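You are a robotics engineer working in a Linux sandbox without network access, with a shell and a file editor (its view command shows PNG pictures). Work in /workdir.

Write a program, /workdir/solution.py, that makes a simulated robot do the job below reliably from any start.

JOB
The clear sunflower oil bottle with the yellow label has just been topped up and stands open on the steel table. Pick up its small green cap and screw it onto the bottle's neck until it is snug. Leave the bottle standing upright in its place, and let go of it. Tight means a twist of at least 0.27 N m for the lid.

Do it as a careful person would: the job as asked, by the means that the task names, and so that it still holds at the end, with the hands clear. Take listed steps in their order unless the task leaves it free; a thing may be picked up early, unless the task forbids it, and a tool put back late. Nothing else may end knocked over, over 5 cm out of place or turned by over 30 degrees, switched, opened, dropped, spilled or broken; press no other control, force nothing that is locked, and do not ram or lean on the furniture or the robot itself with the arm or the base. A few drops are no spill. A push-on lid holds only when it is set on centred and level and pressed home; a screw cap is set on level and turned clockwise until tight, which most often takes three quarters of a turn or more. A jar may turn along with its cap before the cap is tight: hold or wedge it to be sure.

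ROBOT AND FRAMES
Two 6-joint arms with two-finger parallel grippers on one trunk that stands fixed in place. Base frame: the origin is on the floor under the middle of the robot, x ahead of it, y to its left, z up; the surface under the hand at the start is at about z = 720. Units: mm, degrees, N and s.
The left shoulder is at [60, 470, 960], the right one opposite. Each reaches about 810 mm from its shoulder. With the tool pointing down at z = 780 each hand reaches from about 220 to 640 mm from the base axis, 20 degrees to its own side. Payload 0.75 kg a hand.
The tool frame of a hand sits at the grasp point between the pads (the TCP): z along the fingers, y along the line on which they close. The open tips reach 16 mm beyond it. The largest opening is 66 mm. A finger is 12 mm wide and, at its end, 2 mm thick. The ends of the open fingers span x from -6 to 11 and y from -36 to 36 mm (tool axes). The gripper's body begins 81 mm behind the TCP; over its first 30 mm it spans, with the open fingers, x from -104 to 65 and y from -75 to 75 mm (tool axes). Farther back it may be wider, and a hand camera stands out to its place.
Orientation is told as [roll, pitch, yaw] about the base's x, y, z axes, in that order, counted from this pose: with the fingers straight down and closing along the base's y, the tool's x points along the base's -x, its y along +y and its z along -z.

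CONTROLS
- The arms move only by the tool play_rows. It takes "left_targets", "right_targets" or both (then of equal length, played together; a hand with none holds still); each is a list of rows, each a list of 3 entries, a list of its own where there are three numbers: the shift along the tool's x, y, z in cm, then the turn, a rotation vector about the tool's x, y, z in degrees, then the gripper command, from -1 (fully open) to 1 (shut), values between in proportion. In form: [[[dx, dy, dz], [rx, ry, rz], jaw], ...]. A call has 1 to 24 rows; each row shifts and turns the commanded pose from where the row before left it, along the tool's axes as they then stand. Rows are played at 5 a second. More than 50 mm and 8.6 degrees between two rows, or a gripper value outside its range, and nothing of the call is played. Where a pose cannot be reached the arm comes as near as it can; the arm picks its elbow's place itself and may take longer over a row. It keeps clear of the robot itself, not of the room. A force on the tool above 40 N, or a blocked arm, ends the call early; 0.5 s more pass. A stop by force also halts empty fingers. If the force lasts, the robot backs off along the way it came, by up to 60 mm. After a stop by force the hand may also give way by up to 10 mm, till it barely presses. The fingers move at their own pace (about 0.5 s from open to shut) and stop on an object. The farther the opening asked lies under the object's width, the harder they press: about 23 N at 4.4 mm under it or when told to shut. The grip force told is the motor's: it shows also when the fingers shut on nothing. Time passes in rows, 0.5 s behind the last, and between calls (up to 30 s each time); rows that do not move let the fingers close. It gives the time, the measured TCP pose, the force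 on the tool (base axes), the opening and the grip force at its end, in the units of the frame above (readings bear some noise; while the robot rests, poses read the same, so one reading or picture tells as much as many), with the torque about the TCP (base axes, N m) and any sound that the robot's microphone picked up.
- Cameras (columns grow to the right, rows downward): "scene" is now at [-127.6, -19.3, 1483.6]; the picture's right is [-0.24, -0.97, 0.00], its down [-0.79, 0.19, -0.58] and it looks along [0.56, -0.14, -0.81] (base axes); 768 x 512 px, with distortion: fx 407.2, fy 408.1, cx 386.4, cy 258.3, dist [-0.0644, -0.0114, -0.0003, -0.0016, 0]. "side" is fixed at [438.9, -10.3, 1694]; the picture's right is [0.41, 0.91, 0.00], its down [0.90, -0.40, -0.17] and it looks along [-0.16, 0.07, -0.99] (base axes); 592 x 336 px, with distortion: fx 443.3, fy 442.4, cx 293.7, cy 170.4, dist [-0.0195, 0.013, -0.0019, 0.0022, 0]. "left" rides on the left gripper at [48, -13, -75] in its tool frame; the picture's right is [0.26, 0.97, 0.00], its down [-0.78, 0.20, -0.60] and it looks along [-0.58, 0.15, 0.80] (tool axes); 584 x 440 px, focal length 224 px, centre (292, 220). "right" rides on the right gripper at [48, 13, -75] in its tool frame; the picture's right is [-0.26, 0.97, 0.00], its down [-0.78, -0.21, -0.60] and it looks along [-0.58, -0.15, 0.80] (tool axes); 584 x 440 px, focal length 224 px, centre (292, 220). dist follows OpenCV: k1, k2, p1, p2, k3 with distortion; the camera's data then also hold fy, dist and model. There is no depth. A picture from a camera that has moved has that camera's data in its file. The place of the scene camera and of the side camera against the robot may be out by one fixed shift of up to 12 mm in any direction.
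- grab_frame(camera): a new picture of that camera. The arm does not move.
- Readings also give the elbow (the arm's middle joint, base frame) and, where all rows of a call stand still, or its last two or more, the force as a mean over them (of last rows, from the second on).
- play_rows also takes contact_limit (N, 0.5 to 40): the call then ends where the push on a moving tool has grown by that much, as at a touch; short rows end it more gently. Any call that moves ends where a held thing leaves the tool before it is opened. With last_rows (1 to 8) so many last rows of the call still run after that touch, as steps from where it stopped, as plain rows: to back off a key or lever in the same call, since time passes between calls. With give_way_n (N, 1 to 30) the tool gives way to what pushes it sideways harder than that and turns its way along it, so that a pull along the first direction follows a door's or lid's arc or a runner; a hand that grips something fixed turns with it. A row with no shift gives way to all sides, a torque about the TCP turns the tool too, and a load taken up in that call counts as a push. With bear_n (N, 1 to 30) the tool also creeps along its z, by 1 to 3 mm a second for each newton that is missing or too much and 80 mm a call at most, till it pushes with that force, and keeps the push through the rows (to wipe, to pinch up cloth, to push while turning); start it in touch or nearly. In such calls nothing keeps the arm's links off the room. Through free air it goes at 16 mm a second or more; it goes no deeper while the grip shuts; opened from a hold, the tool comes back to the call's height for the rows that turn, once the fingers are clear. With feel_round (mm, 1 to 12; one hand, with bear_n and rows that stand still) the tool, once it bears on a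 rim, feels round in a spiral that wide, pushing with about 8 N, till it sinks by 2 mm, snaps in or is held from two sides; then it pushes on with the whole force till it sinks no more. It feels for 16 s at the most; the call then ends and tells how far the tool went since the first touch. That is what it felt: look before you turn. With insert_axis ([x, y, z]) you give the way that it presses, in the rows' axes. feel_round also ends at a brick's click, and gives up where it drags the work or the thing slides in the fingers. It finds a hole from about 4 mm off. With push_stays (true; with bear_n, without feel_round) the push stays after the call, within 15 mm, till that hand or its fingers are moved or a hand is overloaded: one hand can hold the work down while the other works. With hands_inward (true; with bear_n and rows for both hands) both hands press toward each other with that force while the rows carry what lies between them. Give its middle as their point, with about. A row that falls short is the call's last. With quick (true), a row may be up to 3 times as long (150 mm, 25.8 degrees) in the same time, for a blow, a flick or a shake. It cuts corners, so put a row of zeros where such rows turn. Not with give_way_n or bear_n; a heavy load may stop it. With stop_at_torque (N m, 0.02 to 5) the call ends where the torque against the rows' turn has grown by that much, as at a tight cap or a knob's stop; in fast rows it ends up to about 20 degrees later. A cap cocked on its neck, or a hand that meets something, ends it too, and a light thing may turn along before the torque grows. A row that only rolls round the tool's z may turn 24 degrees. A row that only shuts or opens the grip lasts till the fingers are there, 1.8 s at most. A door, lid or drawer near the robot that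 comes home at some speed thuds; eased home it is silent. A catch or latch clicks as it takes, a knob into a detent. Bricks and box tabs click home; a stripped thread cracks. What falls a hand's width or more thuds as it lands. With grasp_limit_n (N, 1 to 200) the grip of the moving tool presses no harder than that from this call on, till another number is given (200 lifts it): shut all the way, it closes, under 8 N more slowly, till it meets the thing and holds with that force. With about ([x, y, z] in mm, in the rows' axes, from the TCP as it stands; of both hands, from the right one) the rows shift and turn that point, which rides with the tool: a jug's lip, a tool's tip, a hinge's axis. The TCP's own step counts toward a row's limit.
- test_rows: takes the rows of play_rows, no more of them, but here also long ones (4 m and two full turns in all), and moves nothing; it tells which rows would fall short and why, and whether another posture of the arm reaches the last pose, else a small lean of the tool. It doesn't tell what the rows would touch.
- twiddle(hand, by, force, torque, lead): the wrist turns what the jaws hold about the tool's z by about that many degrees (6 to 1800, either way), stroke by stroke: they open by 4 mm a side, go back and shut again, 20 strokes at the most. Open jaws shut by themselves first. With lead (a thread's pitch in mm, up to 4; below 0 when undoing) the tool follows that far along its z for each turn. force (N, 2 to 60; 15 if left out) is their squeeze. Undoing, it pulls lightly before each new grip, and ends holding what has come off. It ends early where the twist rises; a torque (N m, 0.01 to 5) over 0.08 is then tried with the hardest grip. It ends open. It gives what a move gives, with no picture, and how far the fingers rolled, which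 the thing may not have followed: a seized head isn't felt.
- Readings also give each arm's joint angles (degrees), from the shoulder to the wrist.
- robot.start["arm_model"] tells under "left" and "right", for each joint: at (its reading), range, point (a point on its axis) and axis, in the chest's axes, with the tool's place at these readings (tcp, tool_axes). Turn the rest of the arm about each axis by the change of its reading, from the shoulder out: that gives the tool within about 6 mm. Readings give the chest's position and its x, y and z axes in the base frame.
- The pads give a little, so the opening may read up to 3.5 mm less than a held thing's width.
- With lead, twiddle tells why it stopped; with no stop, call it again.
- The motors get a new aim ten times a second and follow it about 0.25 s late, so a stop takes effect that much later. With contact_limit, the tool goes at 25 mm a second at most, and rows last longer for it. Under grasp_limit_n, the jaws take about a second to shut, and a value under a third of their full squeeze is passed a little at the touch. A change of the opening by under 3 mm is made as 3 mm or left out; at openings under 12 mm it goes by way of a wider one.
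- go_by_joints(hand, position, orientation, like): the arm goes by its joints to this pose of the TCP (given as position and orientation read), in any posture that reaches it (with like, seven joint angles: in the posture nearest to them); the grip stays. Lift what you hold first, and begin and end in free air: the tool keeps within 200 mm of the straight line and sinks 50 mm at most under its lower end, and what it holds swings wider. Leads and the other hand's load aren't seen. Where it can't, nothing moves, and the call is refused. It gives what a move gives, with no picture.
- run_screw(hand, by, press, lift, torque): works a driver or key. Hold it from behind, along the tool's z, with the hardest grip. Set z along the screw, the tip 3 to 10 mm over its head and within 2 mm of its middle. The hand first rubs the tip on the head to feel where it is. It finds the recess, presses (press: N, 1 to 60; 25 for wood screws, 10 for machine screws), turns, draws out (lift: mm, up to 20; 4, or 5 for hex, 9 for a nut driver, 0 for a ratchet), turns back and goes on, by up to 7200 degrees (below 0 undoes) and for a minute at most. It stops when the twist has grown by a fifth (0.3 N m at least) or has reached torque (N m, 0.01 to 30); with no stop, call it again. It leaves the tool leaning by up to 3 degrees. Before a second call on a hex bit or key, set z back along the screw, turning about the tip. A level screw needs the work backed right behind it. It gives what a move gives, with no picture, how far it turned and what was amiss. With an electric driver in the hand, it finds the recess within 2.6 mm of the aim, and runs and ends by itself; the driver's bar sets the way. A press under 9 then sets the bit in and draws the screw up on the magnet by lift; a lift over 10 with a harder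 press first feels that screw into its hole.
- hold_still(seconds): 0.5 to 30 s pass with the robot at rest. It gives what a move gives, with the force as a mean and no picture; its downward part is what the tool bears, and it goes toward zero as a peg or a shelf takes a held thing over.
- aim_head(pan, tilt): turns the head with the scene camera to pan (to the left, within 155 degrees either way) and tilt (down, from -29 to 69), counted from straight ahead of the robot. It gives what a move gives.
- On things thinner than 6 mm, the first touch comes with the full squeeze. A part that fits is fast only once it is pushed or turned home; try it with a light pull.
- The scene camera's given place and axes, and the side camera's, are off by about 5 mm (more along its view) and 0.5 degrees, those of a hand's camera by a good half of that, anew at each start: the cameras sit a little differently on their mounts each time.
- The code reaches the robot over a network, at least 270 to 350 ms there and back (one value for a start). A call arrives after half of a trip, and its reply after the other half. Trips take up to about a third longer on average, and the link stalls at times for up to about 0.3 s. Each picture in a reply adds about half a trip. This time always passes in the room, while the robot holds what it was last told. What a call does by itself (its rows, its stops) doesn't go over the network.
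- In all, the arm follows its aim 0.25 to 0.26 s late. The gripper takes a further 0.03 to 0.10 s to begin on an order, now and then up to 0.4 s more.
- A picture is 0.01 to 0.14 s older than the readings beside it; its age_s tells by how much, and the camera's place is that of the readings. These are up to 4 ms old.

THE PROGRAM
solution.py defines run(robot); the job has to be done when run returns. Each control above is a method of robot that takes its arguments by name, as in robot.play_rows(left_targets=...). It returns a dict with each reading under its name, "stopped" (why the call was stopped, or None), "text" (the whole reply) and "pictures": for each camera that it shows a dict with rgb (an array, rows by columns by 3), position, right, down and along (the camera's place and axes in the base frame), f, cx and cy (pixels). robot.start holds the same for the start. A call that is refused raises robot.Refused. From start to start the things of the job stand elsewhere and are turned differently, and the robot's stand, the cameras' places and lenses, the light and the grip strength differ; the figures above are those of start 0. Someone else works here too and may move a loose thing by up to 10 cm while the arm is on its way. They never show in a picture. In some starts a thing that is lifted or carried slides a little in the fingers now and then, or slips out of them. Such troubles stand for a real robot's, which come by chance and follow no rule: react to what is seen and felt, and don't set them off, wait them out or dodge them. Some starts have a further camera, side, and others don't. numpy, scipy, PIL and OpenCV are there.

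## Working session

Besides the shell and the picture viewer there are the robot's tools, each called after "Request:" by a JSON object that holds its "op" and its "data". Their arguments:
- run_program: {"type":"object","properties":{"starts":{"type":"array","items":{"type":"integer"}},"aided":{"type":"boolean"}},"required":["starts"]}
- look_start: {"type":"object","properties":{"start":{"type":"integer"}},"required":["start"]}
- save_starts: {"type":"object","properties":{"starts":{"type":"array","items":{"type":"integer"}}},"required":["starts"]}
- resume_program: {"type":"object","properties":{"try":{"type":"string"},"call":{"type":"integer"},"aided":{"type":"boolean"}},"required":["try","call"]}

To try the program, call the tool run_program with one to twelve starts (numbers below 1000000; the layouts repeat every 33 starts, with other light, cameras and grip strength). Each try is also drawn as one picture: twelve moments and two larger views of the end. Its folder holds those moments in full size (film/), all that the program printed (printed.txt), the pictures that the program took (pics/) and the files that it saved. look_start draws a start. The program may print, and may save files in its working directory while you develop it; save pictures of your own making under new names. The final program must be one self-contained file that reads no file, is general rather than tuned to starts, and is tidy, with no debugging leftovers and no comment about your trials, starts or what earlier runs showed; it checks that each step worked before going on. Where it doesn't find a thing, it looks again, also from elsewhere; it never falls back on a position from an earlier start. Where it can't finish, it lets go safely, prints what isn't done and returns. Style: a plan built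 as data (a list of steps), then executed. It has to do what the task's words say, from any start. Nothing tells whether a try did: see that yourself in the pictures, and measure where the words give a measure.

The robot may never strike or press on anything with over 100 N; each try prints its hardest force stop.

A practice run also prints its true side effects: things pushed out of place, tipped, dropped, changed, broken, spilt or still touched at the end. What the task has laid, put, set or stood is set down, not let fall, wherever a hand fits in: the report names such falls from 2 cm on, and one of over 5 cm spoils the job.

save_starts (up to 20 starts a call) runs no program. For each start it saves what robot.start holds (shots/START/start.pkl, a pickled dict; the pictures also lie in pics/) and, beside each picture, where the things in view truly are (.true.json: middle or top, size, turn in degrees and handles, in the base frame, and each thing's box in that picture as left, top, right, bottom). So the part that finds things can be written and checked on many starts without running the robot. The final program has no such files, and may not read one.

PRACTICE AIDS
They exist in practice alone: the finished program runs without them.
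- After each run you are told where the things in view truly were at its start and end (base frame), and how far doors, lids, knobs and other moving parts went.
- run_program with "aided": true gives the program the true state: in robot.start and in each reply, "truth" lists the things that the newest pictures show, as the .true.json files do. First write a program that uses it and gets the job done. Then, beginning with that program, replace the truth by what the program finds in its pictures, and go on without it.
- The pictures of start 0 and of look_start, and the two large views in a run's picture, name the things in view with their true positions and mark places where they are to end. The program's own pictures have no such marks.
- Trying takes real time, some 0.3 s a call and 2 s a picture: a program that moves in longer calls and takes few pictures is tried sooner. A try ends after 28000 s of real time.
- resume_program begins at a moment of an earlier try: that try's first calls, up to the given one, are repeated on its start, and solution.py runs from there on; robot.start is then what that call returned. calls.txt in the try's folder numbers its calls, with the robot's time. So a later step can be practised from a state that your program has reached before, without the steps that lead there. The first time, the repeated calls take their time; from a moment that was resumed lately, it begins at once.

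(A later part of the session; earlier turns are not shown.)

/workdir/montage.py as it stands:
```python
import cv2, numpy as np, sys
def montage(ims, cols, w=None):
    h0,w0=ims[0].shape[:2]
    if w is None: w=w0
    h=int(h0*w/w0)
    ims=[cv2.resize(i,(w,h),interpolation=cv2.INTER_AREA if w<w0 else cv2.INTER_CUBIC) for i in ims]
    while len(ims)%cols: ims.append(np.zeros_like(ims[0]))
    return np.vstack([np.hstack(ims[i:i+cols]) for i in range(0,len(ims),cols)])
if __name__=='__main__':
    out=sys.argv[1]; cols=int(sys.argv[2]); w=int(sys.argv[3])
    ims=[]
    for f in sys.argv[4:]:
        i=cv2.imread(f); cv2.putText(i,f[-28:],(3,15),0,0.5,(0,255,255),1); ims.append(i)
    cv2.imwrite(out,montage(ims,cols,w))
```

View /workdir/viz/a.png

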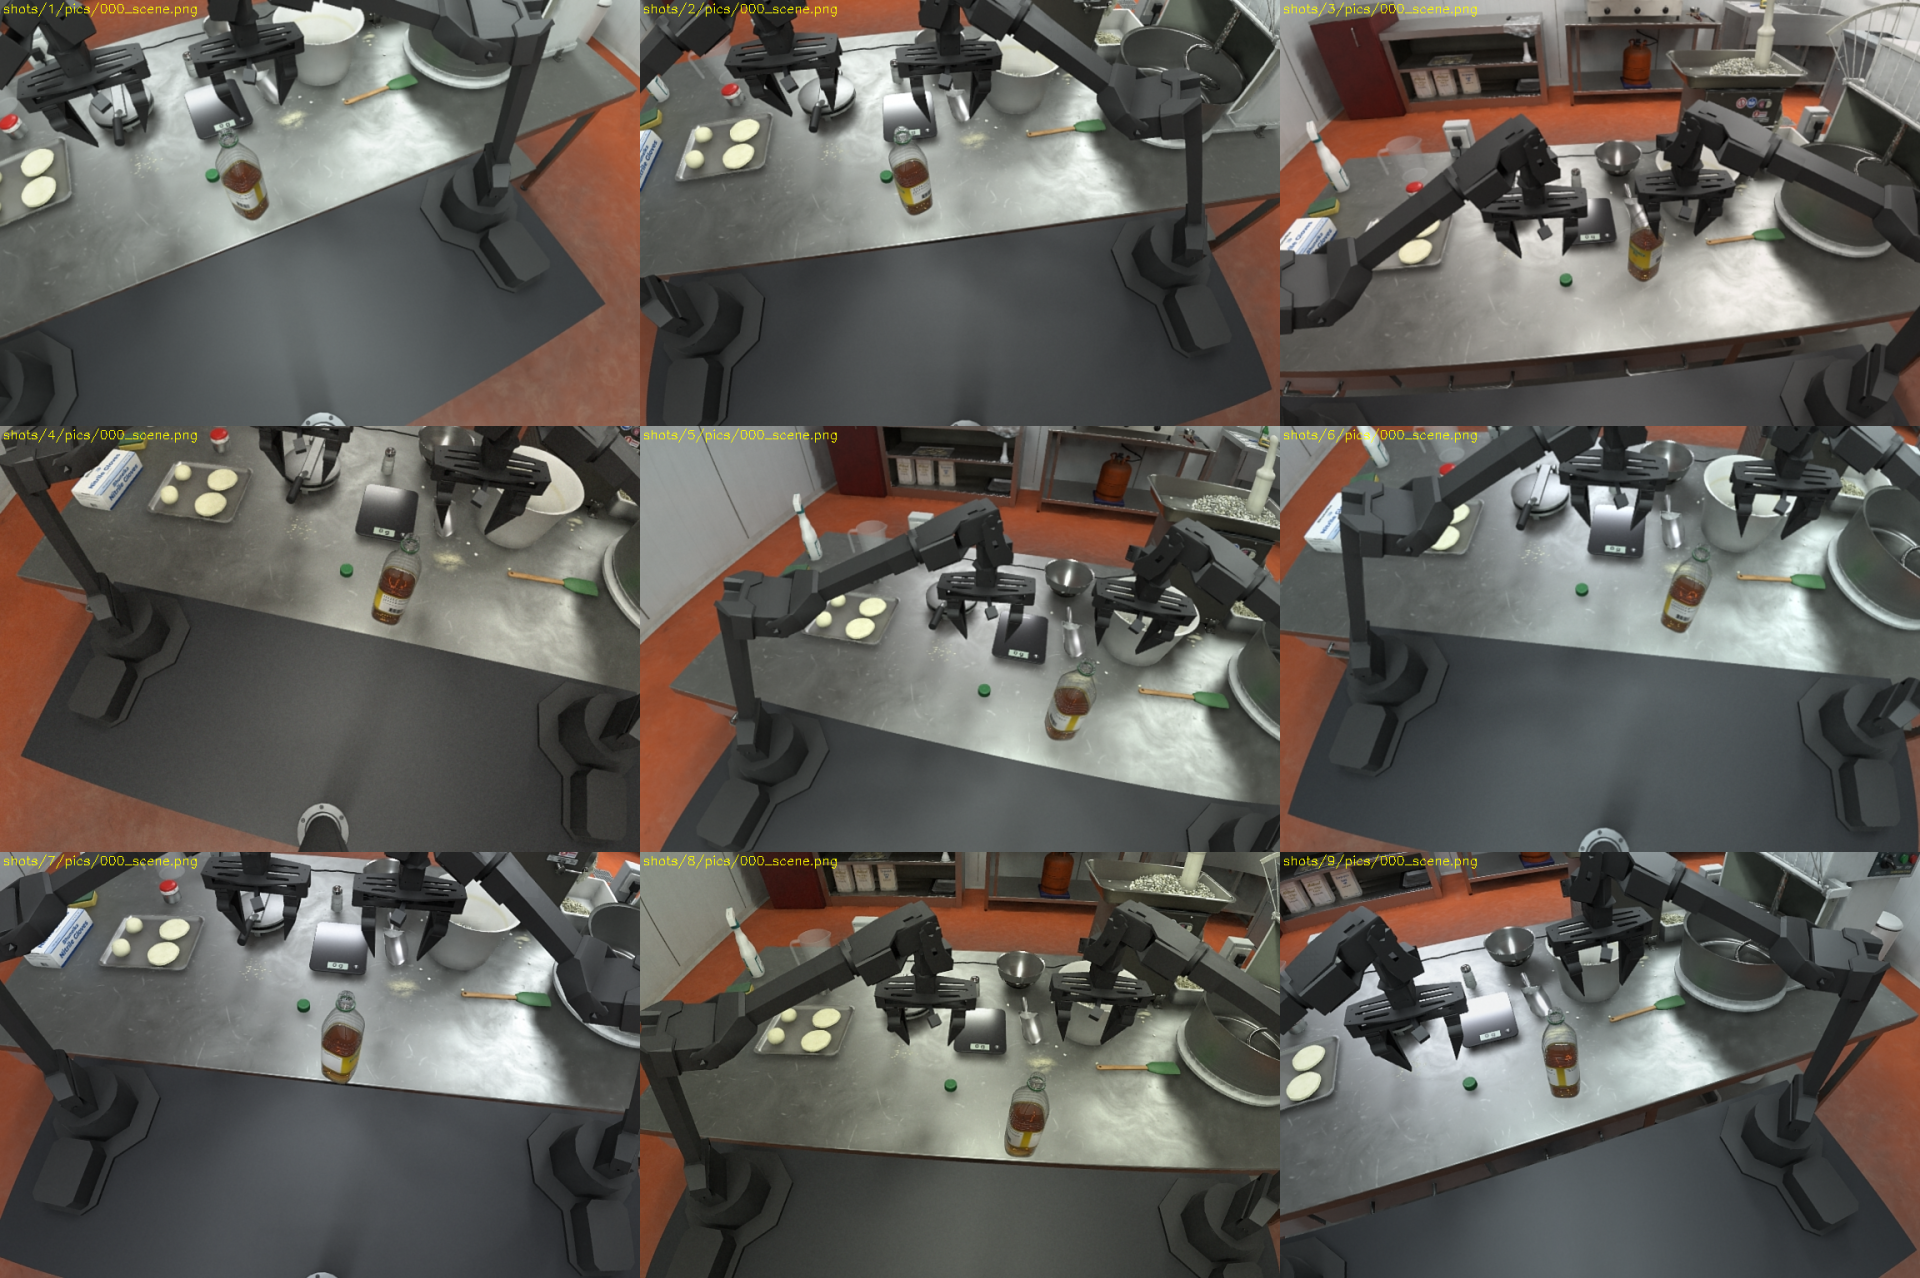

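View /workdir/viz/b.png

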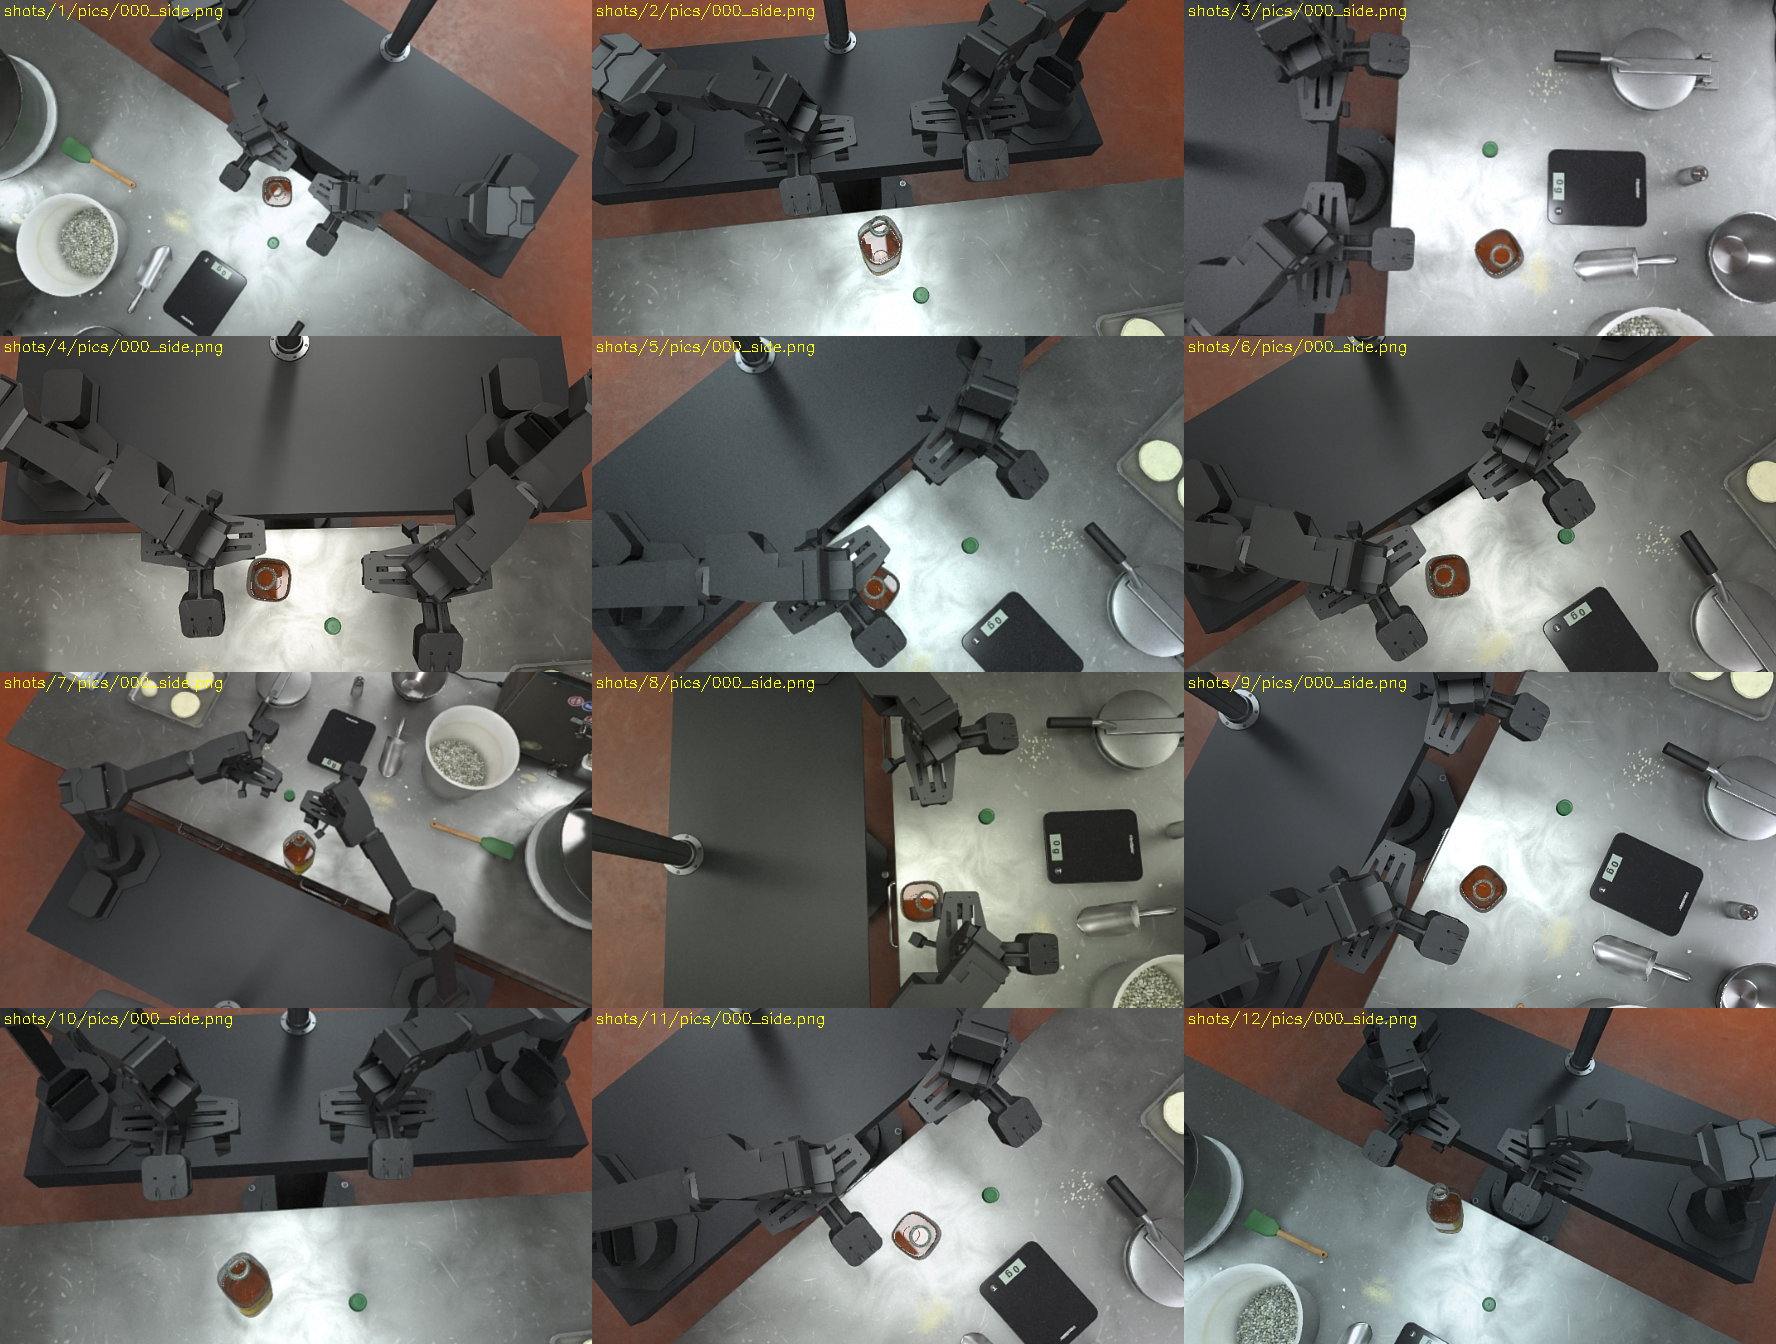

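```bash
cd /workdir; cat > crop.py <<'E'
import cv2, json, numpy as np
from montage import montage
ims=[]
for s in [1,2,4,5,7,8,11,19]:
    t=json.load(open(f'shots/{s}/pics/000_scene.true.json'))['things']
    b=[x for x in t if x['name']!='lid'][0]['box']
    i=cv2.imread(f'shots/{s}/pics/000_scene.png')
    cx,cy=(b[0]+b[2])//2,(b[1]+b[3])//2
    ims.append(cv2.resize(i[cy-75:cy+75,cx-50:cx+50],None,fx=4.5,fy=4.5,interpolation=cv2.INTER_CUBIC))
cv2.imwrite('viz/a.png',montage(ims,4))
E
python3 crop.py; python3 montage.py viz/b.png 3 584 shots/{1,4,5,7,8,11}/pics/000_right.png
```

```text
(no output)
```

View /workdir/viz/a.png

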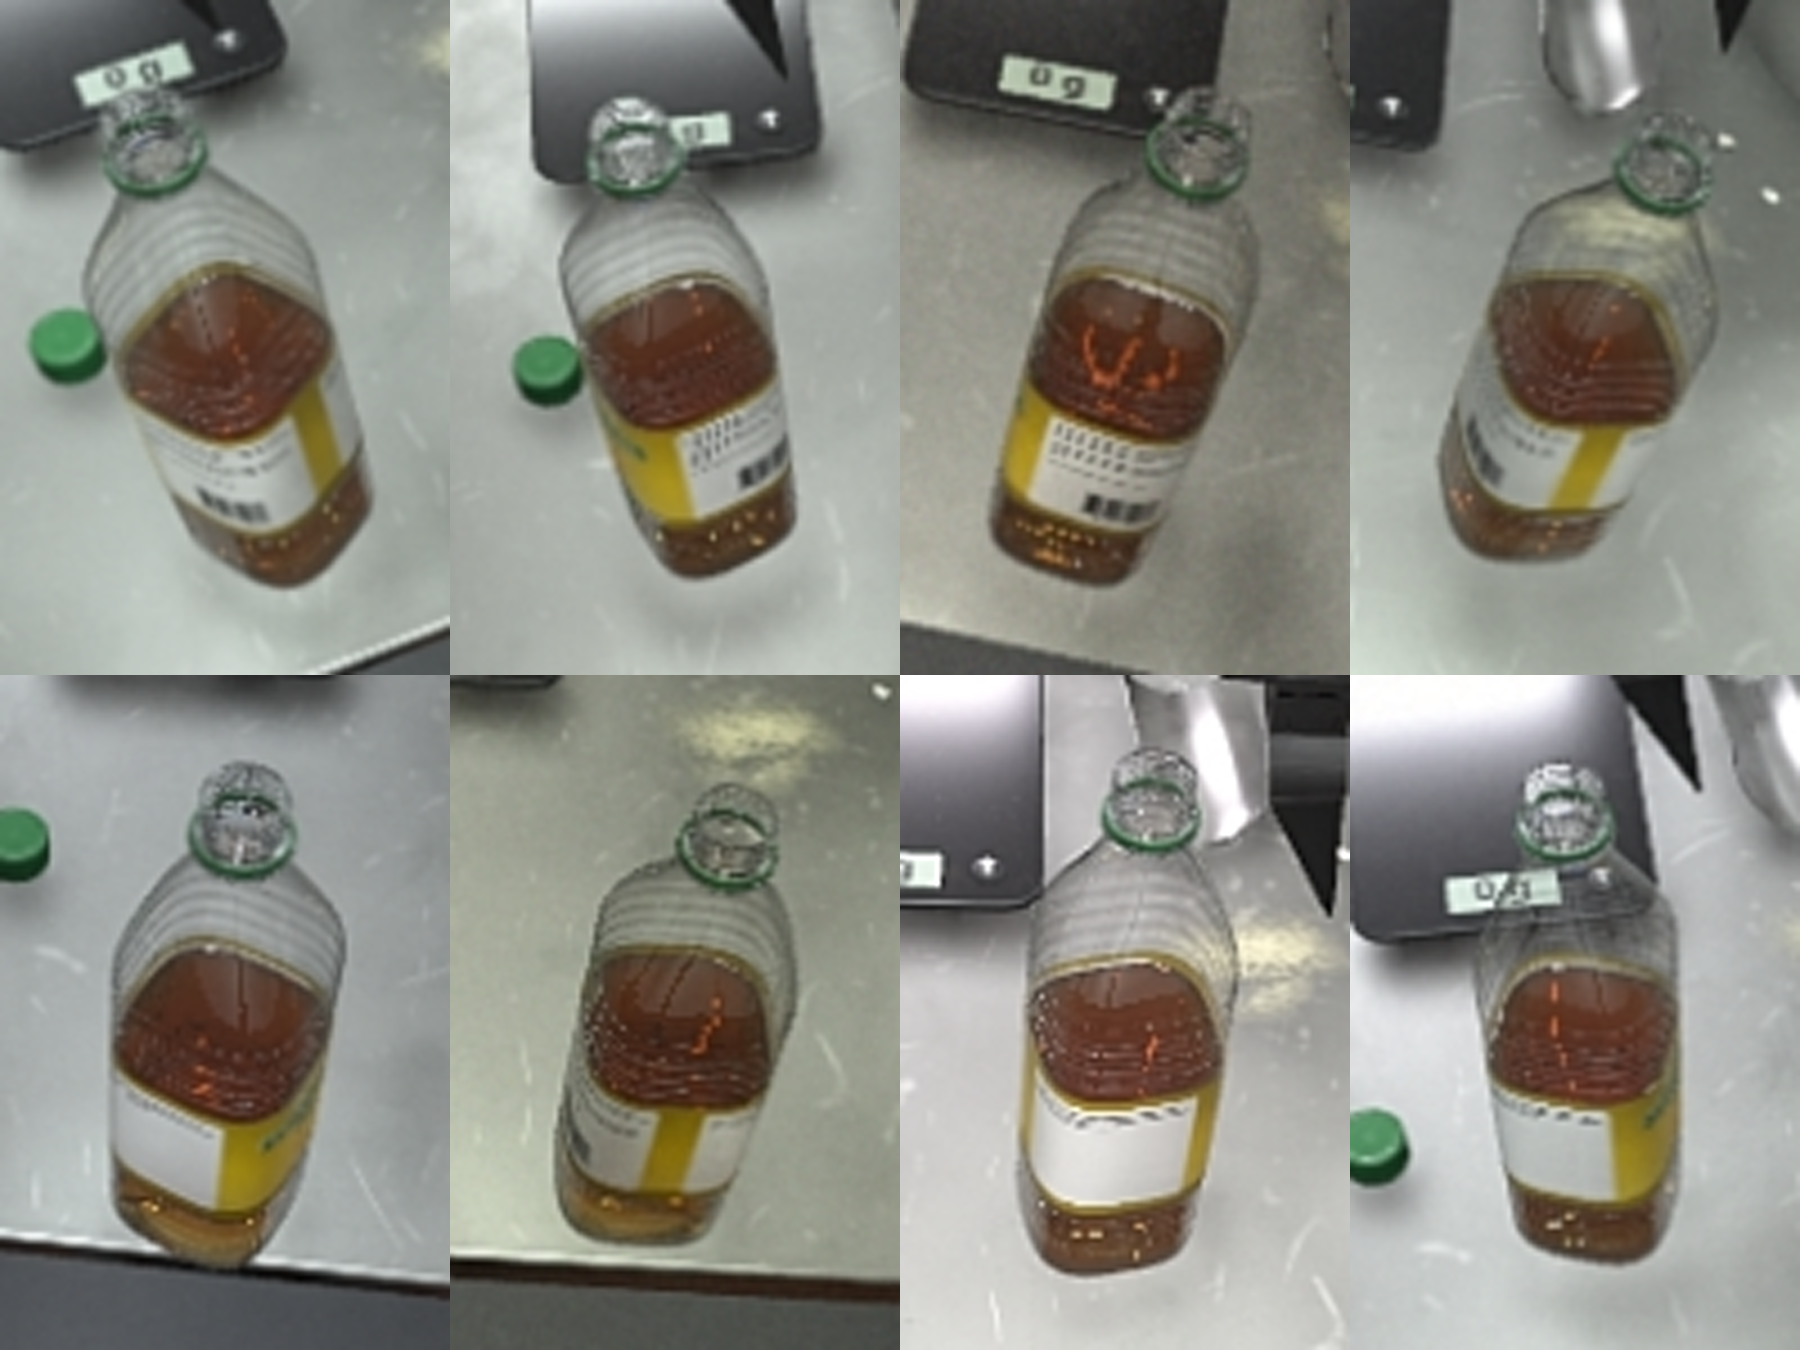

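View /workdir/viz/b.png

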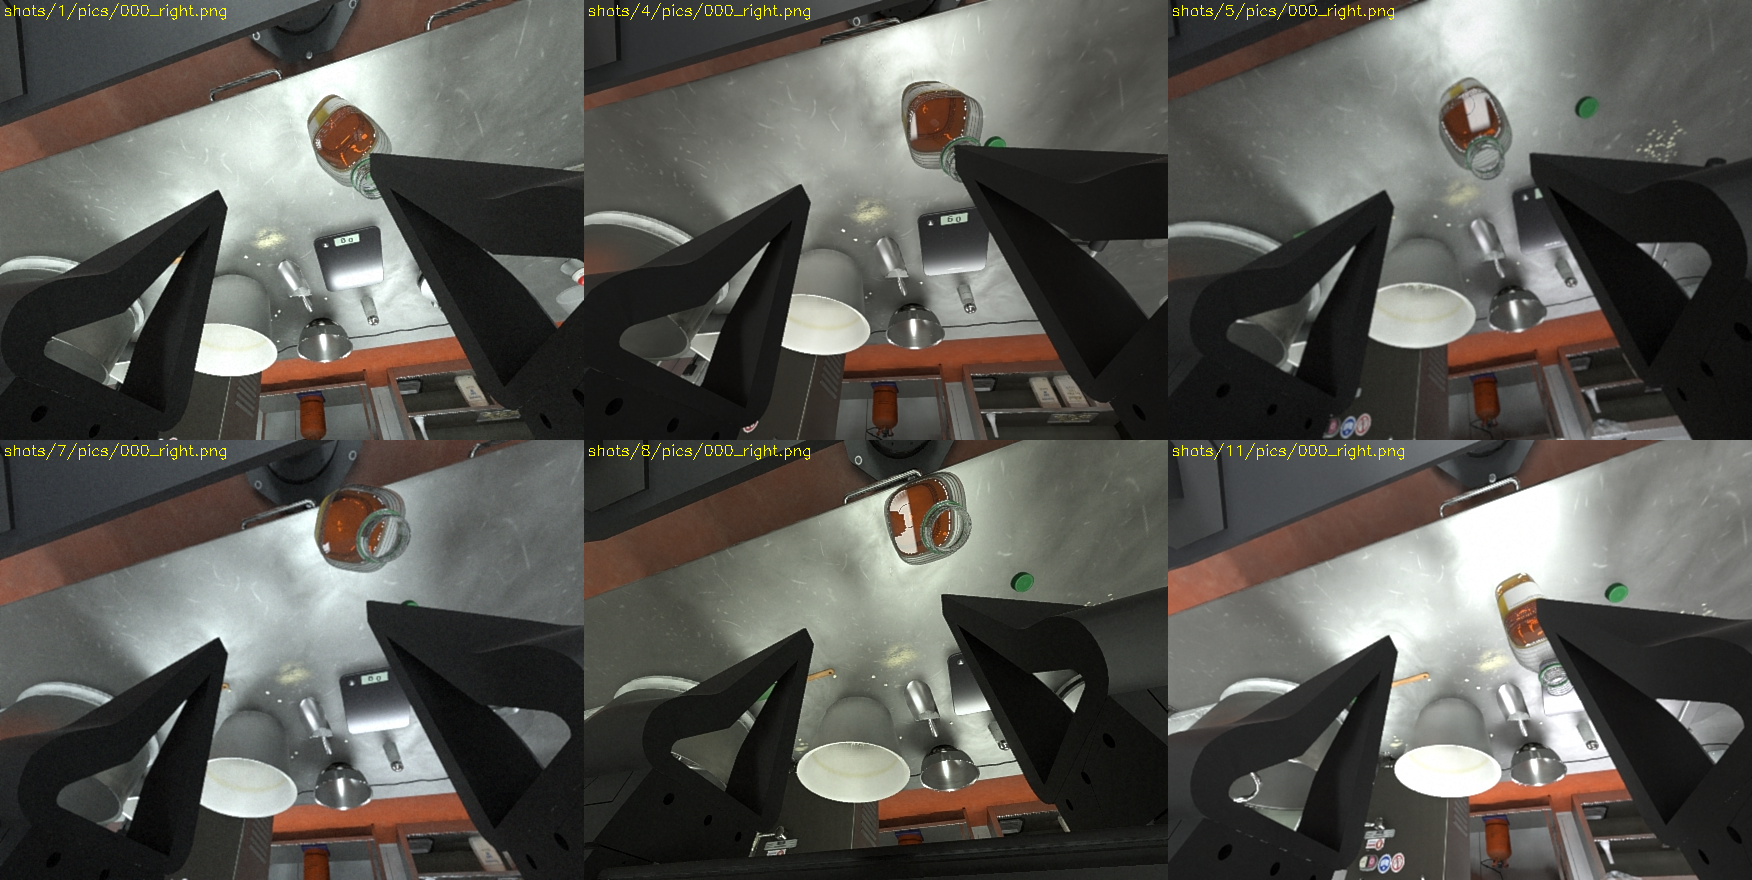

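```bash
cd /workdir; cat > kin.py <<'E'
import numpy as np
from scipy.spatial.transform import Rotation as Rot
from scipy.optimize import least_squares
DOWN=np.diag([-1.,1.,-1.])
class Arm:
    def __init__(s,start,hand):
        m=start['arm_model'][hand]
        s.at=np.array(m['at']); s.rng=np.array(m['range']); s.pt=np.array(m['point']); s.ax=np.array(m['axis'])
        s.tcp=np.array(m['tcp']); s.R=Rot.from_matrix(np.array(m['tool_axes']).T).as_matrix(); s.chest=np.array(start['chest position'])
    def fk(s,q,pts=False):
        R=np.eye(3); t=np.zeros(3); P=[]
        for i in range(7):
            P.append(R@s.pt[i]+t+s.chest)
            if not s.ax[i].any(): continue
            Ri=Rot.from_rotvec(s.ax[i]/np.linalg.norm(s.ax[i])*np.radians(q[i]-s.at[i])).as_matrix()
            t=t+R@(s.pt[i]-Ri@s.pt[i]); R=R@Ri
        if pts: return P
        return R@s.tcp+t+s.chest, R@s.R
    def ik(s,p,R,q0):
        idx=[0,1,3,4,5,6]
        def f(x):
            q=np.zeros(7); q[idx]=x
            pp,RR=s.fk(q)
            return np.r_[pp-p, 200*Rot.from_matrix(RR@R.T).as_rotvec()]
        r=least_squares(f,np.clip(np.array(q0,float)[idx],s.rng[idx,0]+.01,s.rng[idx,1]-.01),bounds=(s.rng[idx,0],s.rng[idx,1]))
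        q=np.zeros(7); q[idx]=r.x
        return q,np.linalg.norm(r.fun)
def side_R(az,pitch=0):
    a,p=np.radians([az,pitch])
    z=np.array([np.cos(a)*np.cos(p),np.sin(a)*np.cos(p),-np.sin(p)]); y=np.array([np.sin(a),-np.cos(a),0]); 
    return np.c_[np.cross(y,z),y,z]
if __name__=='__main__':
    import pickle
    np.set_printoptions(precision=0,suppress=True,linewidth=150)
    d=pickle.load(open('shots/0/start.pkl','rb'))
    A=Arm(d,'right')
    print(side_R(0))
    for b in [(305,-178),(528,-194),(277,14),(532,21),(397,-222),(395,55),(320,10)]:
        rad=np.degrees(np.arctan2(b[1]+470,b[0]-60))
        for phi in (-25,-15,15,25):
          for q0 in ([rad,0,0,100,0,-50,170],[rad,0,0,100,0,-50,-170],[rad,0,0,100,170,50,0],[rad,0,0,100,-170,50,0]):
            q,e=A.ik(np.r_[b,960],side_R(rad+phi),q0)
            if e<1: print(b,round(rad),phi,q,A.fk(q,True)[5])
E
python3 kin.py
```

```text
[[ 0.  0.  1.]
 [ 0. -1.  0.]
 [ 1.  0. -0.]]
(305, -178) 50 -25 [ 73.  11.   0. 149.  50. -77. 165.] [ 124. -262.  960.]
(305, -178) 50 -25 [  73.   11.    0.  149. -130.   77.  -15.] [ 124. -263.  960.]
(305, -178) 50 -15 [ 65.   9.   0. 154.  31. -75. 171.] [ 141. -293.  960.]
(305, -178) 50 -15 [  65.    9.    0.  154. -149.   75.   -9.] [ 141. -293.  960.]
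(305, -178) 50 15 [  35.    9.    0.  154.  -32.  -75. -171.] [ 221. -359.  960.]
(305, -178) 50 15 [ 35.   9.   0. 154. 148.  75.   9.] [ 221. -359.  960.]
(305, -178) 50 25 [  27.   11.    0.  149.  -50.  -77. -165.] [ 253. -371.  960.]
(305, -178) 50 25 [ 27.  11.   0. 149. 130.  77.  15.] [ 253. -371.  960.]
(528, -194) 31 -25 [ 44.  27.   0. 116.  45. -62. 155.] [ 329. -213.  960.]
(528, -194) 31 -25 [  44.   27.    0.  116. -135.   62.  -25.] [ 329. -213.  960.]
(528, -194) 31 -15 [ 39.  25.   0. 120.  28. -58. 164.] [ 335. -247.  960.]
(528, -194) 31 -15 [  39.   25.    0.  120. -152.   58.  -16.] [ 335. -248.  960.]
(528, -194) 31 15 [  22.   25.    0.  120.  -28.  -58. -165.] [ 388. -337.  960.]
(528, -194) 31 15 [ 22.  25.   0. 120. 152.  58.  15.] [ 388. -337.  960.]
(528, -194) 31 25 [  17.   27.    0.  116.  -45.  -62. -155.] [ 415. -359.  960.]
(528, -194) 31 25 [ 17.  27.   0. 115. 135.  62.  25.] [ 415. -359.  960.]
(277, 14) 66 -25 [ 79.  26.   0. 119.  44. -63. 156.] [ 126. -117.  960.]
(277, 14) 66 -25 [  79.   26.    0.  118. -136.   63.  -24.] [ 126. -117.  960.]
(277, 14) 66 -15 [ 75.  24.   0. 123.  28. -60. 165.] [ 151. -141.  960.]
(277, 14) 66 -15 [  75.   24.    0.  123. -152.   60.  -15.] [ 151. -141.  960.]
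(277, 14) 66 15 [  57.   24.    0.  123.  -28.  -60. -165.] [ 245. -183.  960.]
(277, 14) 66 15 [ 57.  24.   0. 123. 152.  60.  15.] [ 245. -183.  960.]
(277, 14) 66 25 [  52.   26.    0.  118.  -44.  -63. -156.] [ 280. -186.  960.]
(277, 14) 66 25 [ 52.  26.   0. 118. 136.  63.  24.] [ 280. -186.  960.]
(532, 21) 46 -25 [ 56.  46.   0.  78.  51. -47. 139.] [346. -51. 960.]
(532, 21) 46 -25 [  56.   46.    0.   78. -129.   47.  -41.] [346. -51. 960.]
(532, 21) 46 -15 [ 52.  43.   0.  83.  33. -41. 154.] [361. -82. 960.]
(532, 21) 46 -15 [  52.   43.    0.   83. -147.   41.  -26.] [361. -82. 960.]
(532, 21) 46 15 [  40.   43.    0.   83.  -33.  -41. -154.] [ 436. -154.  960.]
(532, 21) 46 15 [ 40.  43.   0.  83. 147.  41.  26.] [ 436. -154.  960.]
(532, 21) 46 25 [  37.   46.    0.   78.  -51.  -47. -140.] [ 467. -168.  960.]
(532, 21) 46 25 [ 37.  46.   0.  78. 129.  47.  40.] [ 467. -168.  960.]
(397, -222) 36 -25 [ 56.  15.   0. 142.  47. -74. 163.] [ 201. -261.  960.]
(397, -222) 36 -25 [  56.   15.    0.  142. -133.   74.  -17.] [ 201. -261.  960.]
(397, -222) 36 -15 [ 49.  13.   0. 146.  30. -72. 170.] [ 211. -295.  960.]
(397, -222) 36 -15 [  49.   13.    0.  146. -150.   71.  -10.] [ 211. -295.  960.]
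(397, -222) 36 15 [  23.   13.    0.  146.  -30.  -72. -170.] [ 272. -378.  960.]
(397, -222) 36 15 [ 23.  13.   0. 146. 150.  71.  10.] [ 272. -378.  960.]
(397, -222) 36 25 [  17.   15.    0.  142.  -47.  -74. -163.] [ 301. -397.  960.]
(397, -222) 36 25 [ 17.  15.   0. 142. 133.  74.  17.] [ 301. -397.  960.]
(395, 55) 57 -25 [ 68.  37.   0.  95.  47. -53. 148.] [226. -52. 960.]
(395, 55) 57 -25 [  68.   37.    0.   95. -133.   53.  -33.] [226. -52. 960.]
(395, 55) 57 -15 [ 64.  35.   0. 100.  30. -49. 160.] [248. -80. 960.]
(395, 55) 57 -15 [  64.   35.    0.  100. -150.   49.  -20.] [248. -80. 960.]
(395, 55) 57 15 [  51.   35.    0.  100.  -30.  -49. -160.] [ 335. -136.  960.]
(395, 55) 57 15 [ 51.  35.   0. 100. 150.  49.  20.] [ 335. -136.  960.]
(395, 55) 57 25 [  47.   37.    0.   95.  -47.  -53. -148.] [ 369. -143.  960.]
(395, 55) 57 25 [ 47.  37.   0.  95. 133.  53.  32.] [ 369. -143.  960.]
(320, 10) 62 -25 [ 75.  28.   0. 115.  45. -61. 155.] [ 159. -109.  960.]
(320, 10) 62 -25 [  75.   28.    0.  115. -135.   61.  -25.] [ 160. -109.  960.]
(320, 10) 62 -15 [ 70.  26.   0. 119.  28. -58. 164.] [ 183. -135.  960.]
(320, 10) 62 -15 [  70.   26.    0.  119. -152.   58.  -16.] [ 183. -135.  960.]
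(320, 10) 62 15 [  53.   26.    0.  119.  -28.  -58. -164.] [ 274. -184.  960.]
(320, 10) 62 15 [ 53.  26.   0. 119. 152.  58.  16.] [ 274. -184.  960.]
(320, 10) 62 25 [  49.   28.    0.  115.  -45.  -61. -155.] [ 308. -189.  960.]
(320, 10) 62 25 [ 49.  28.   0. 115. 135.  61.  25.] [ 308. -189.  960.]
```

```bash
cd /workdir; cat > solution.py <<'E'
import numpy as np
from scipy.spatial.transform import Rotation as Rot
np.set_printoptions(precision=1,suppress=True,linewidth=170)
DOWN=np.diag([-1.,1.,-1.])
def R_of(rpy): return Rot.from_euler('xyz',rpy,degrees=True).as_matrix()@DOWN
def rpy_of(R): return Rot.from_matrix(R@DOWN).as_euler('xyz',degrees=True)
def side_R(az,pitch=0):
    a,p=np.radians([az,pitch])
    z=np.array([np.cos(a)*np.cos(p),np.sin(a)*np.cos(p),-np.sin(p)]); y=np.array([np.sin(a),-np.cos(a),0])
    return np.c_[np.cross(y,z),y,z]
def show(r,h,tag=''):
    print(tag,r['time_s'],r[h+'_position'],r[h+'_orientation'],'F',r[h+'_force'],'T',r[h+'_wrist_torque'],r[h+'_finger_gap'],r[h+'_grasp_force'],r[h+'_joint angles'],r['stopped'],list(r['pictures']))
def rows_to(p0,R0,p1,R1,jaw,step=25,turn=8):
    rv=Rot.from_matrix(R0.T@R1).as_rotvec(degrees=True)
    n=int(max(1,np.ceil(np.linalg.norm(p1-p0)/step),np.ceil(np.linalg.norm(rv)/turn)))
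    rows=[];R=R0
    for i in range(n):
        rows.append([list(R.T@(p1-p0)/n/10),list(rv/n),jaw]); R=R@Rot.from_rotvec(rv/n,degrees=True).as_matrix()
    return rows
def run(robot):
    r=robot.start
    print(r['truth'])
    T={t['name']:t for t in r['truth']} if isinstance(r['truth'],list) else None
    b=np.array(T['sunflower oil bottle']['centre'])
    Z=[[0,0,0],[0,0,0],-1]
    r=robot.play_rows(right_targets=[Z]); show(r,'right','zero'); print(r['text']); print(r.keys())
    for i in range(2):
        r=robot.play_rows(right_targets=[Z]); show(r,'right','zero')
    for i in range(4):
        r=robot.play_rows(right_targets=[[[0,0,-.2],[0,0,0],-1]]); show(r,'right','up2')
    for i in range(4):
        r=robot.play_rows(right_targets=[[[0,-.2,0],[0,0,0],-1]]); show(r,'right','y-2')
    def go(h,p,R,jaw=-1,**k):
        nonlocal r
        r=robot.play_rows(**{h+'_targets':rows_to(np.array(r[h+'_position']),R_of(r[h+'_orientation']),np.array(p,float),R,jaw)},**k)
        show(r,h,'go %s %s'%(np.array(p),rpy_of(R)))
    go('right',[300,-270,1110],DOWN)
    rad=np.degrees(np.arctan2(b[1]+470,b[0]-60)); az=rad-20
    R=side_R(az); n=np.array([b[0],b[1],960.])
    p=n-R[:,2]*90+[0,0,110]
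    print(p,rpy_of(R))
    r=robot.go_by_joints(hand='right',position=list(p),orientation=list(rpy_of(R)),like=[70,20,0,120,35,-60,160]); show(r,'right','joints'); print(r['text'])
    print('Rerr',Rot.from_matrix(R_of(r['right_orientation'])@R.T).as_rotvec(degrees=True))
    r=robot.grab_frame(camera='right');print(r['text'])
    for d,z in ((90,0),(50,0),(35,-20),(35,-40)):
        go('right',n-R[:,2]*d+[0,0,z],R)
        print('Rerr',Rot.from_matrix(R_of(r['right_orientation'])@R.T).as_rotvec(degrees=True))
        r=robot.grab_frame(camera='right')
    r=robot.grab_frame(camera='scene')
E
```

```text
(no output)
```

Request:
{"op": "run_program", "data": {"starts": [4], "aided": true}}

```text
start 4: the program crashed; ended at 19 s after 14 calls; force stops 0; side effects: none; picture: runs/003_start4/film.png
truly, at the start (base frame, mm): lid middle [410.0, 80.0, 729.0], turned -90.0 degrees; sunflower oil bottle middle [312.0, -49.0, 856.0], turned 172.0 degrees
truly, at the end (base frame, mm): lid middle [410.0, 80.0, 729.0], turned -90.0 degrees; sunflower oil bottle middle [312.0, -49.0, 856.0], turned 172.0 degrees
.3, 8.7] T [-0.3, 0.21, 0.02] 66.0 0.0 [60.0, 12.6, 0.0, 64.6, 0.0, 103.4, 59.9] None []
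y-2 9.4 [267.1, -112.1, 1106.2] [-0.6, 0.3, 0.1] F [6.0, 12.3, 9.6] T [-0.23, 0.21, -0.03] 66.0 0.0 [60.0, 12.5, 0.0, 64.7, 0.0, 103.4, 59.9] None []
y-2 10.5 [268.1, -113.2, 1103.7] [-0.9, 0.5, 0.0] F [6.2, 10.7, 6.3] T [-0.12, 0.12, 0.02] 66.0 0.0 [59.8, 12.5, 0.0, 65.2, 0.0, 103.3, 59.7] None []
y-2 11.6 [268.2, -114.5, 1102.5] [-1.2, 0.6, 0.0] F [9.0, 17.2, 10.4] T [-0.28, 0.2, -0.03] 66.0 0.1 [59.6, 12.5, 0.0, 65.5, 0.0, 103.3, 59.6] None []
go [ 300 -270 1110] [0. 0. 0.] 13.8 [302.0, -270.4, 1111.4] [0.3, 0.2, -0.1] F [11.9, 9.6, 7.5] T [-0.08, -0.02, -0.03] 66.0 0.1 [39.2, -8.0, 0.0, 89.2, 0.4, 98.8, 39.3] None []
[ 242.2 -105.8 1070. ] [140.9  90.    0. ]
joints 17.9 [242.9, -103.0, 1060.6] [34.3, 88.2, -106.4] F [3.2, 12.1, -1.6] T [-0.2, 0.11, 0.33] 66.0 0.1 [83.3, -7.9, 0.0, 139.5, 56.5, -56.3, 140.3] None []
time_s: 17.9
left_position: [315.9, 161.9, 1099.2]
left_orientation: [0.6, 0.4, 0.0]
left_force: [0.7, 0.7, 0.2]
left_wrist_torque: [-0.05, 0.01, 0.04]
left_finger_gap: 66.0
left_grasp_force: 0.1
left_joint angles: [50.3, 9.4, 0.0, 70.5, 0.0, 100.8, 50.2]
left_elbow: [129.0, 386.9, 1246.1]
right_position: [242.9, -103.0, 1060.6]
right_orientation: [34.3, 88.2, -106.4]
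right_force: [3.2, 12.1, -1.6]
right_wrist_torque: [-0.2, 0.11, 0.33]
right_finger_gap: 66.0
right_grasp_force: 0.1
right_joint angles: [83.3, -7.9, 0.0, 139.5, 56.5, -56.3, 140.3]
right_elbow: [62.1, -452.0, 1265.0]
chest position: [0.2, -0.1, 960.2]
chest axes: [[1.0, 0.0, 0.0], [0.0, 1.0, 0.0], [0.0, 0.0, 1.0]]
head pan, tilt: [13.4, 65.0]
Rerr [-1.7  0.5  0.2]
taken
Traceback (most recent call last):
  File "solution.py", line 46, in run
    go('right',n-R[:,2]*d+[0,0,z],R)
    ~~^^^^^^^^^^^^^^^^^^^^^^^^^^^^^^
  File "solution.py", line 35, in go
    r=robot.play_rows(**{h+'_targets':rows_to(np.array(r[h+'_position']),R_of(r[h+'_orientation']),np.array(p,float),R,jaw)},**k)
                                                       ~^^^^^^^^^^^^^^^
KeyError: 'right_position'
```

```bash
cd /workdir; ls -R runs/003_start4; cut -c1-260 runs/003_start4/printed.txt | head -34; cat runs/003_start4/calls.txt | cut -c1-200
```

```text
runs/003_start4:
calls.txt
film
film.png
pics
printed.txt
solution.py

runs/003_start4/film:
00_0s.png
01_0s.png
02_5s.png
03_5s.png
04_5s.png
05_10s.png
06_10s.png
07_18s.png
08_18s.png
09_18s.png
10_19s.png
11_19s.png

runs/003_start4/pics:
000_left.json
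000_left.png
000_right.json
000_right.png
000_scene.json
000_scene.png
000_side.json
000_side.png
017_right.json
017_right.png
[{'name': 'lid', 'centre': [410.0, 80.0, 729.0], 'size': [37.0, 37.0, 18.0], 'yaw': -90.0, 'tilt': 0, 'foot_top_z': [720.0, 738.0]}, {'name': 'sunflower oil bottle', 'centre': [312.0, -49.0, 856.0], 'size': [80.0, 80.0, 273.0], 'yaw': 172.0, 'tilt': 0, 'foot_t
zero 0.9 [268.0, -110.1, 1099.2] [-0.5, 0.2, 0.0] F [3.1, 6.6, 6.3] T [-0.27, 0.19, 0.01] 66.0 0.0 [60.0, 12.6, 0.0, 66.1, 0.0, 101.9, 59.9] None []
time_s: 0.9
left_position: [315.7, 161.7, 1099.4]
left_orientation: [0.5, 0.4, 0.0]
left_force: [-0.3, -0.7, 0.9]
left_mean force: [-0.04, -0.43, 0.74]
left_wrist_torque: [0.01, 0.0, 0.0]
left_finger_gap: 66.0
left_grasp_force: 0.1
left_joint angles: [50.3, 9.4, 0.0, 70.5, 0.0, 100.8, 50.3]
left_elbow: [129.0, 386.9, 1246.1]
right_position: [268.0, -110.1, 1099.2]
right_orientation: [-0.5, 0.2, 0.0]
right_force: [3.1, 6.6, 6.3]
right_mean force: [4.77, 7.41, 6.69]
right_wrist_torque: [-0.27, 0.19, 0.01]
right_finger_gap: 66.0
right_grasp_force: 0.0
right_joint angles: [60.0, 12.6, 0.0, 66.1, 0.0, 101.9, 59.9]
right_elbow: [122.1, -362.8, 1240.0]
right joints allow a turn about the tool's z of: [110.0, -230.0]
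chest position: [0.2, -0.1, 960.2]
chest axes: [[1.0, 0.0, 0.0], [0.0, 1.0, 0.0], [0.0, 0.0, 1.0]]
head pan, tilt: [13.4, 65.0]
dict_keys(['stopped', 'text', 'time_s', 'left_position', 'left_orientation', 'left_force', 'left_mean force', 'left_wrist_torque', 'left_finger_gap', 'left_grasp_force', 'left_joint angles', 'left_elbow', 'right_position', 'right_orientation', 'right_force', '
zero 2.0 [268.0, -110.1, 1099.1] [-0.5, 0.2, 0.0] F [4.5, 6.6, 5.1] T [-0.22, 0.18, -0.02] 66.0 0.0 [60.0, 12.6, 0.0, 66.1, 0.0, 101.9, 59.9] None []
zero 3.1 [267.9, -110.1, 1099.0] [-0.5, 0.2, 0.0] F [3.5, 6.0, 4.9] T [-0.18, 0.16, -0.01] 66.0 0.0 [60.0, 12.6, 0.0, 66.1, 0.0, 101.9, 59.9] None []
up2 4.1 [267.6, -110.7, 1099.0] [-0.6, 0.3, 0.0] F [-5.3, -9.8, -9.9] T [0.36, -0.12, 0.03] 66.0 0.0 [60.0, 12.6, 0.0, 66.1, 0.0, 102.1, 59.9] None []
up2 5.2 [267.2, -111.4, 1100.9] [-0.7, 0.3, 0.0] F [-6.4, -10.6, -11.6] T [0.36, -0.17, -0.01] 66.0 0.1 [60.0, 12.5, 0.0, 65.8, 0.0, 102.5, 59.9] None []
up2 6.2 [267.0, -111.6, 1101.9] [-0.7, 0.4, 0.0] F [-6.2, -11.1, -10.6] T [0.36, -0.11, -0.04] 66.0 0.1 [60.0, 12.5, 0.0, 65.6, 0.0, 102.7, 59.9] None []
up2 7.3 [267.1, -111.7, 1107.6] [-0.5, 0.2, 0.0] F [-8.1, -14.1, -11.6] T [0.36, -0.13, 0.0] 66.0 0.0 [60.0, 12.5, 0.0, 64.5, 0.0, 103.5, 59.9] None []
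y-2 8.3 [267.1, -111.8, 1107.3] [-0.5, 0.2, 0.0] F [4.9, 10.3, 8.7] T [-0.3, 0.21, 0.02] 66.0 0.0 [60.0, 12.6, 0.0, 64.6, 0.0, 103.4, 59.9] None []
y-2 9.4 [267.1, -112.1, 1106.2] [-0.6, 0.3, 0.1] F [6.0, 12.3, 9.6] T [-0.23, 0.21, -0.03] 66.0 0.0 [60.0, 12.5, 0.0, 64.7, 0.0, 103.4, 59.9] None []
1 0.9 s play_rows
2 2.0 s play_rows
3 3.1 s play_rows
4 4.1 s play_rows
5 5.2 s play_rows
6 6.2 s play_rows
7 7.3 s play_rows
8 8.3 s play_rows
9 9.4 s play_rows
10 10.5 s play_rows
11 11.6 s play_rows
12 13.8 s play_rows
13 17.9 s go_by_joints
14 18.3 s grab_frame
```

```bash
cd /workdir; python3 - <<'E'
s=open('solution.py').read()
head=s[:s.index('def run(robot)')]
open('head.py','w').write(head)
open('solution.py','w').write(head+'''
def run(robot):
    r=robot.start
    T={t['name']:t for t in r['truth']}
    b=np.array(T['sunflower oil bottle']['centre'])
    Z=[[0,0,0],[0,0,0],-1]
    def P(tag,rows,h='left'):
        nonlocal r
        r=robot.play_rows(**{h+'_targets':rows}); show(r,h,tag)
    show(r,'left','start')
    for i in range(3):
        P('y+20',[[[0,2,0],[0,0,0],-1]])
    P('z1',[Z]); P('z10',[Z]*10)
    for i in range(3):
        P('y-20',[[[0,-2,0],[0,0,0],-1]])
    P('z10',[Z]*10)
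    for i in range(6):
        P('y+1',[[[0,.1,0],[0,0,0],-1]]+[Z]*3)
    for i in range(6):
        P('x+1',[[[.1,0,0],[0,0,0],-1]]+[Z]*3)
    for i in range(3):
        P('dn20',[[[0,0,2],[0,0,0],-1]]+[Z]*3)
    for i in range(3):
        P('up20',[[[0,0,-2],[0,0,0],-1]]+[Z]*3)
    for i in range(3):
        P('roll',[[[0,0,0],[0,0,20],-1]]*2)
    for i in range(3):
        P('roll',[[[0,0,0],[0,0,-20],-1]]*2)
    def go(h,p,R,jaw=-1,**k):
        nonlocal r
        r=robot.play_rows(**{h+'_targets':rows_to(np.array(r[h+'_position']),R_of(r[h+'_orientation']),np.array(p,float),R,jaw)},**k)
        show(r,h,'go %s'%(np.array(p)))
    go('right',[300,-270,1110],DOWN)
    rad=np.degrees(np.arctan2(b[1]+470,b[0]-60)); az=rad-20
    R=side_R(az); n=np.array([b[0],b[1],960.])
    p=n-R[:,2]*90+[0,0,110]
    r=robot.go_by_joints(hand='right',position=list(p),orientation=list(rpy_of(R)),like=[70,20,0,120,35,-60,160]); show(r,'right','joints')
    for d,z in ((90,0),(50,0),(45,-20),(45,-35)):
        go('right',n-R[:,2]*d+[0,0,z],R)
        print('Rerr',Rot.from_matrix(R_of(r['right_orientation'])@R.T).as_rotvec(degrees=True))
        g=robot.grab_frame(camera='right')
    print(g.keys(), g['truth'])
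    robot.grab_frame(camera='scene')
''')
E
```

```text
(no output)
```

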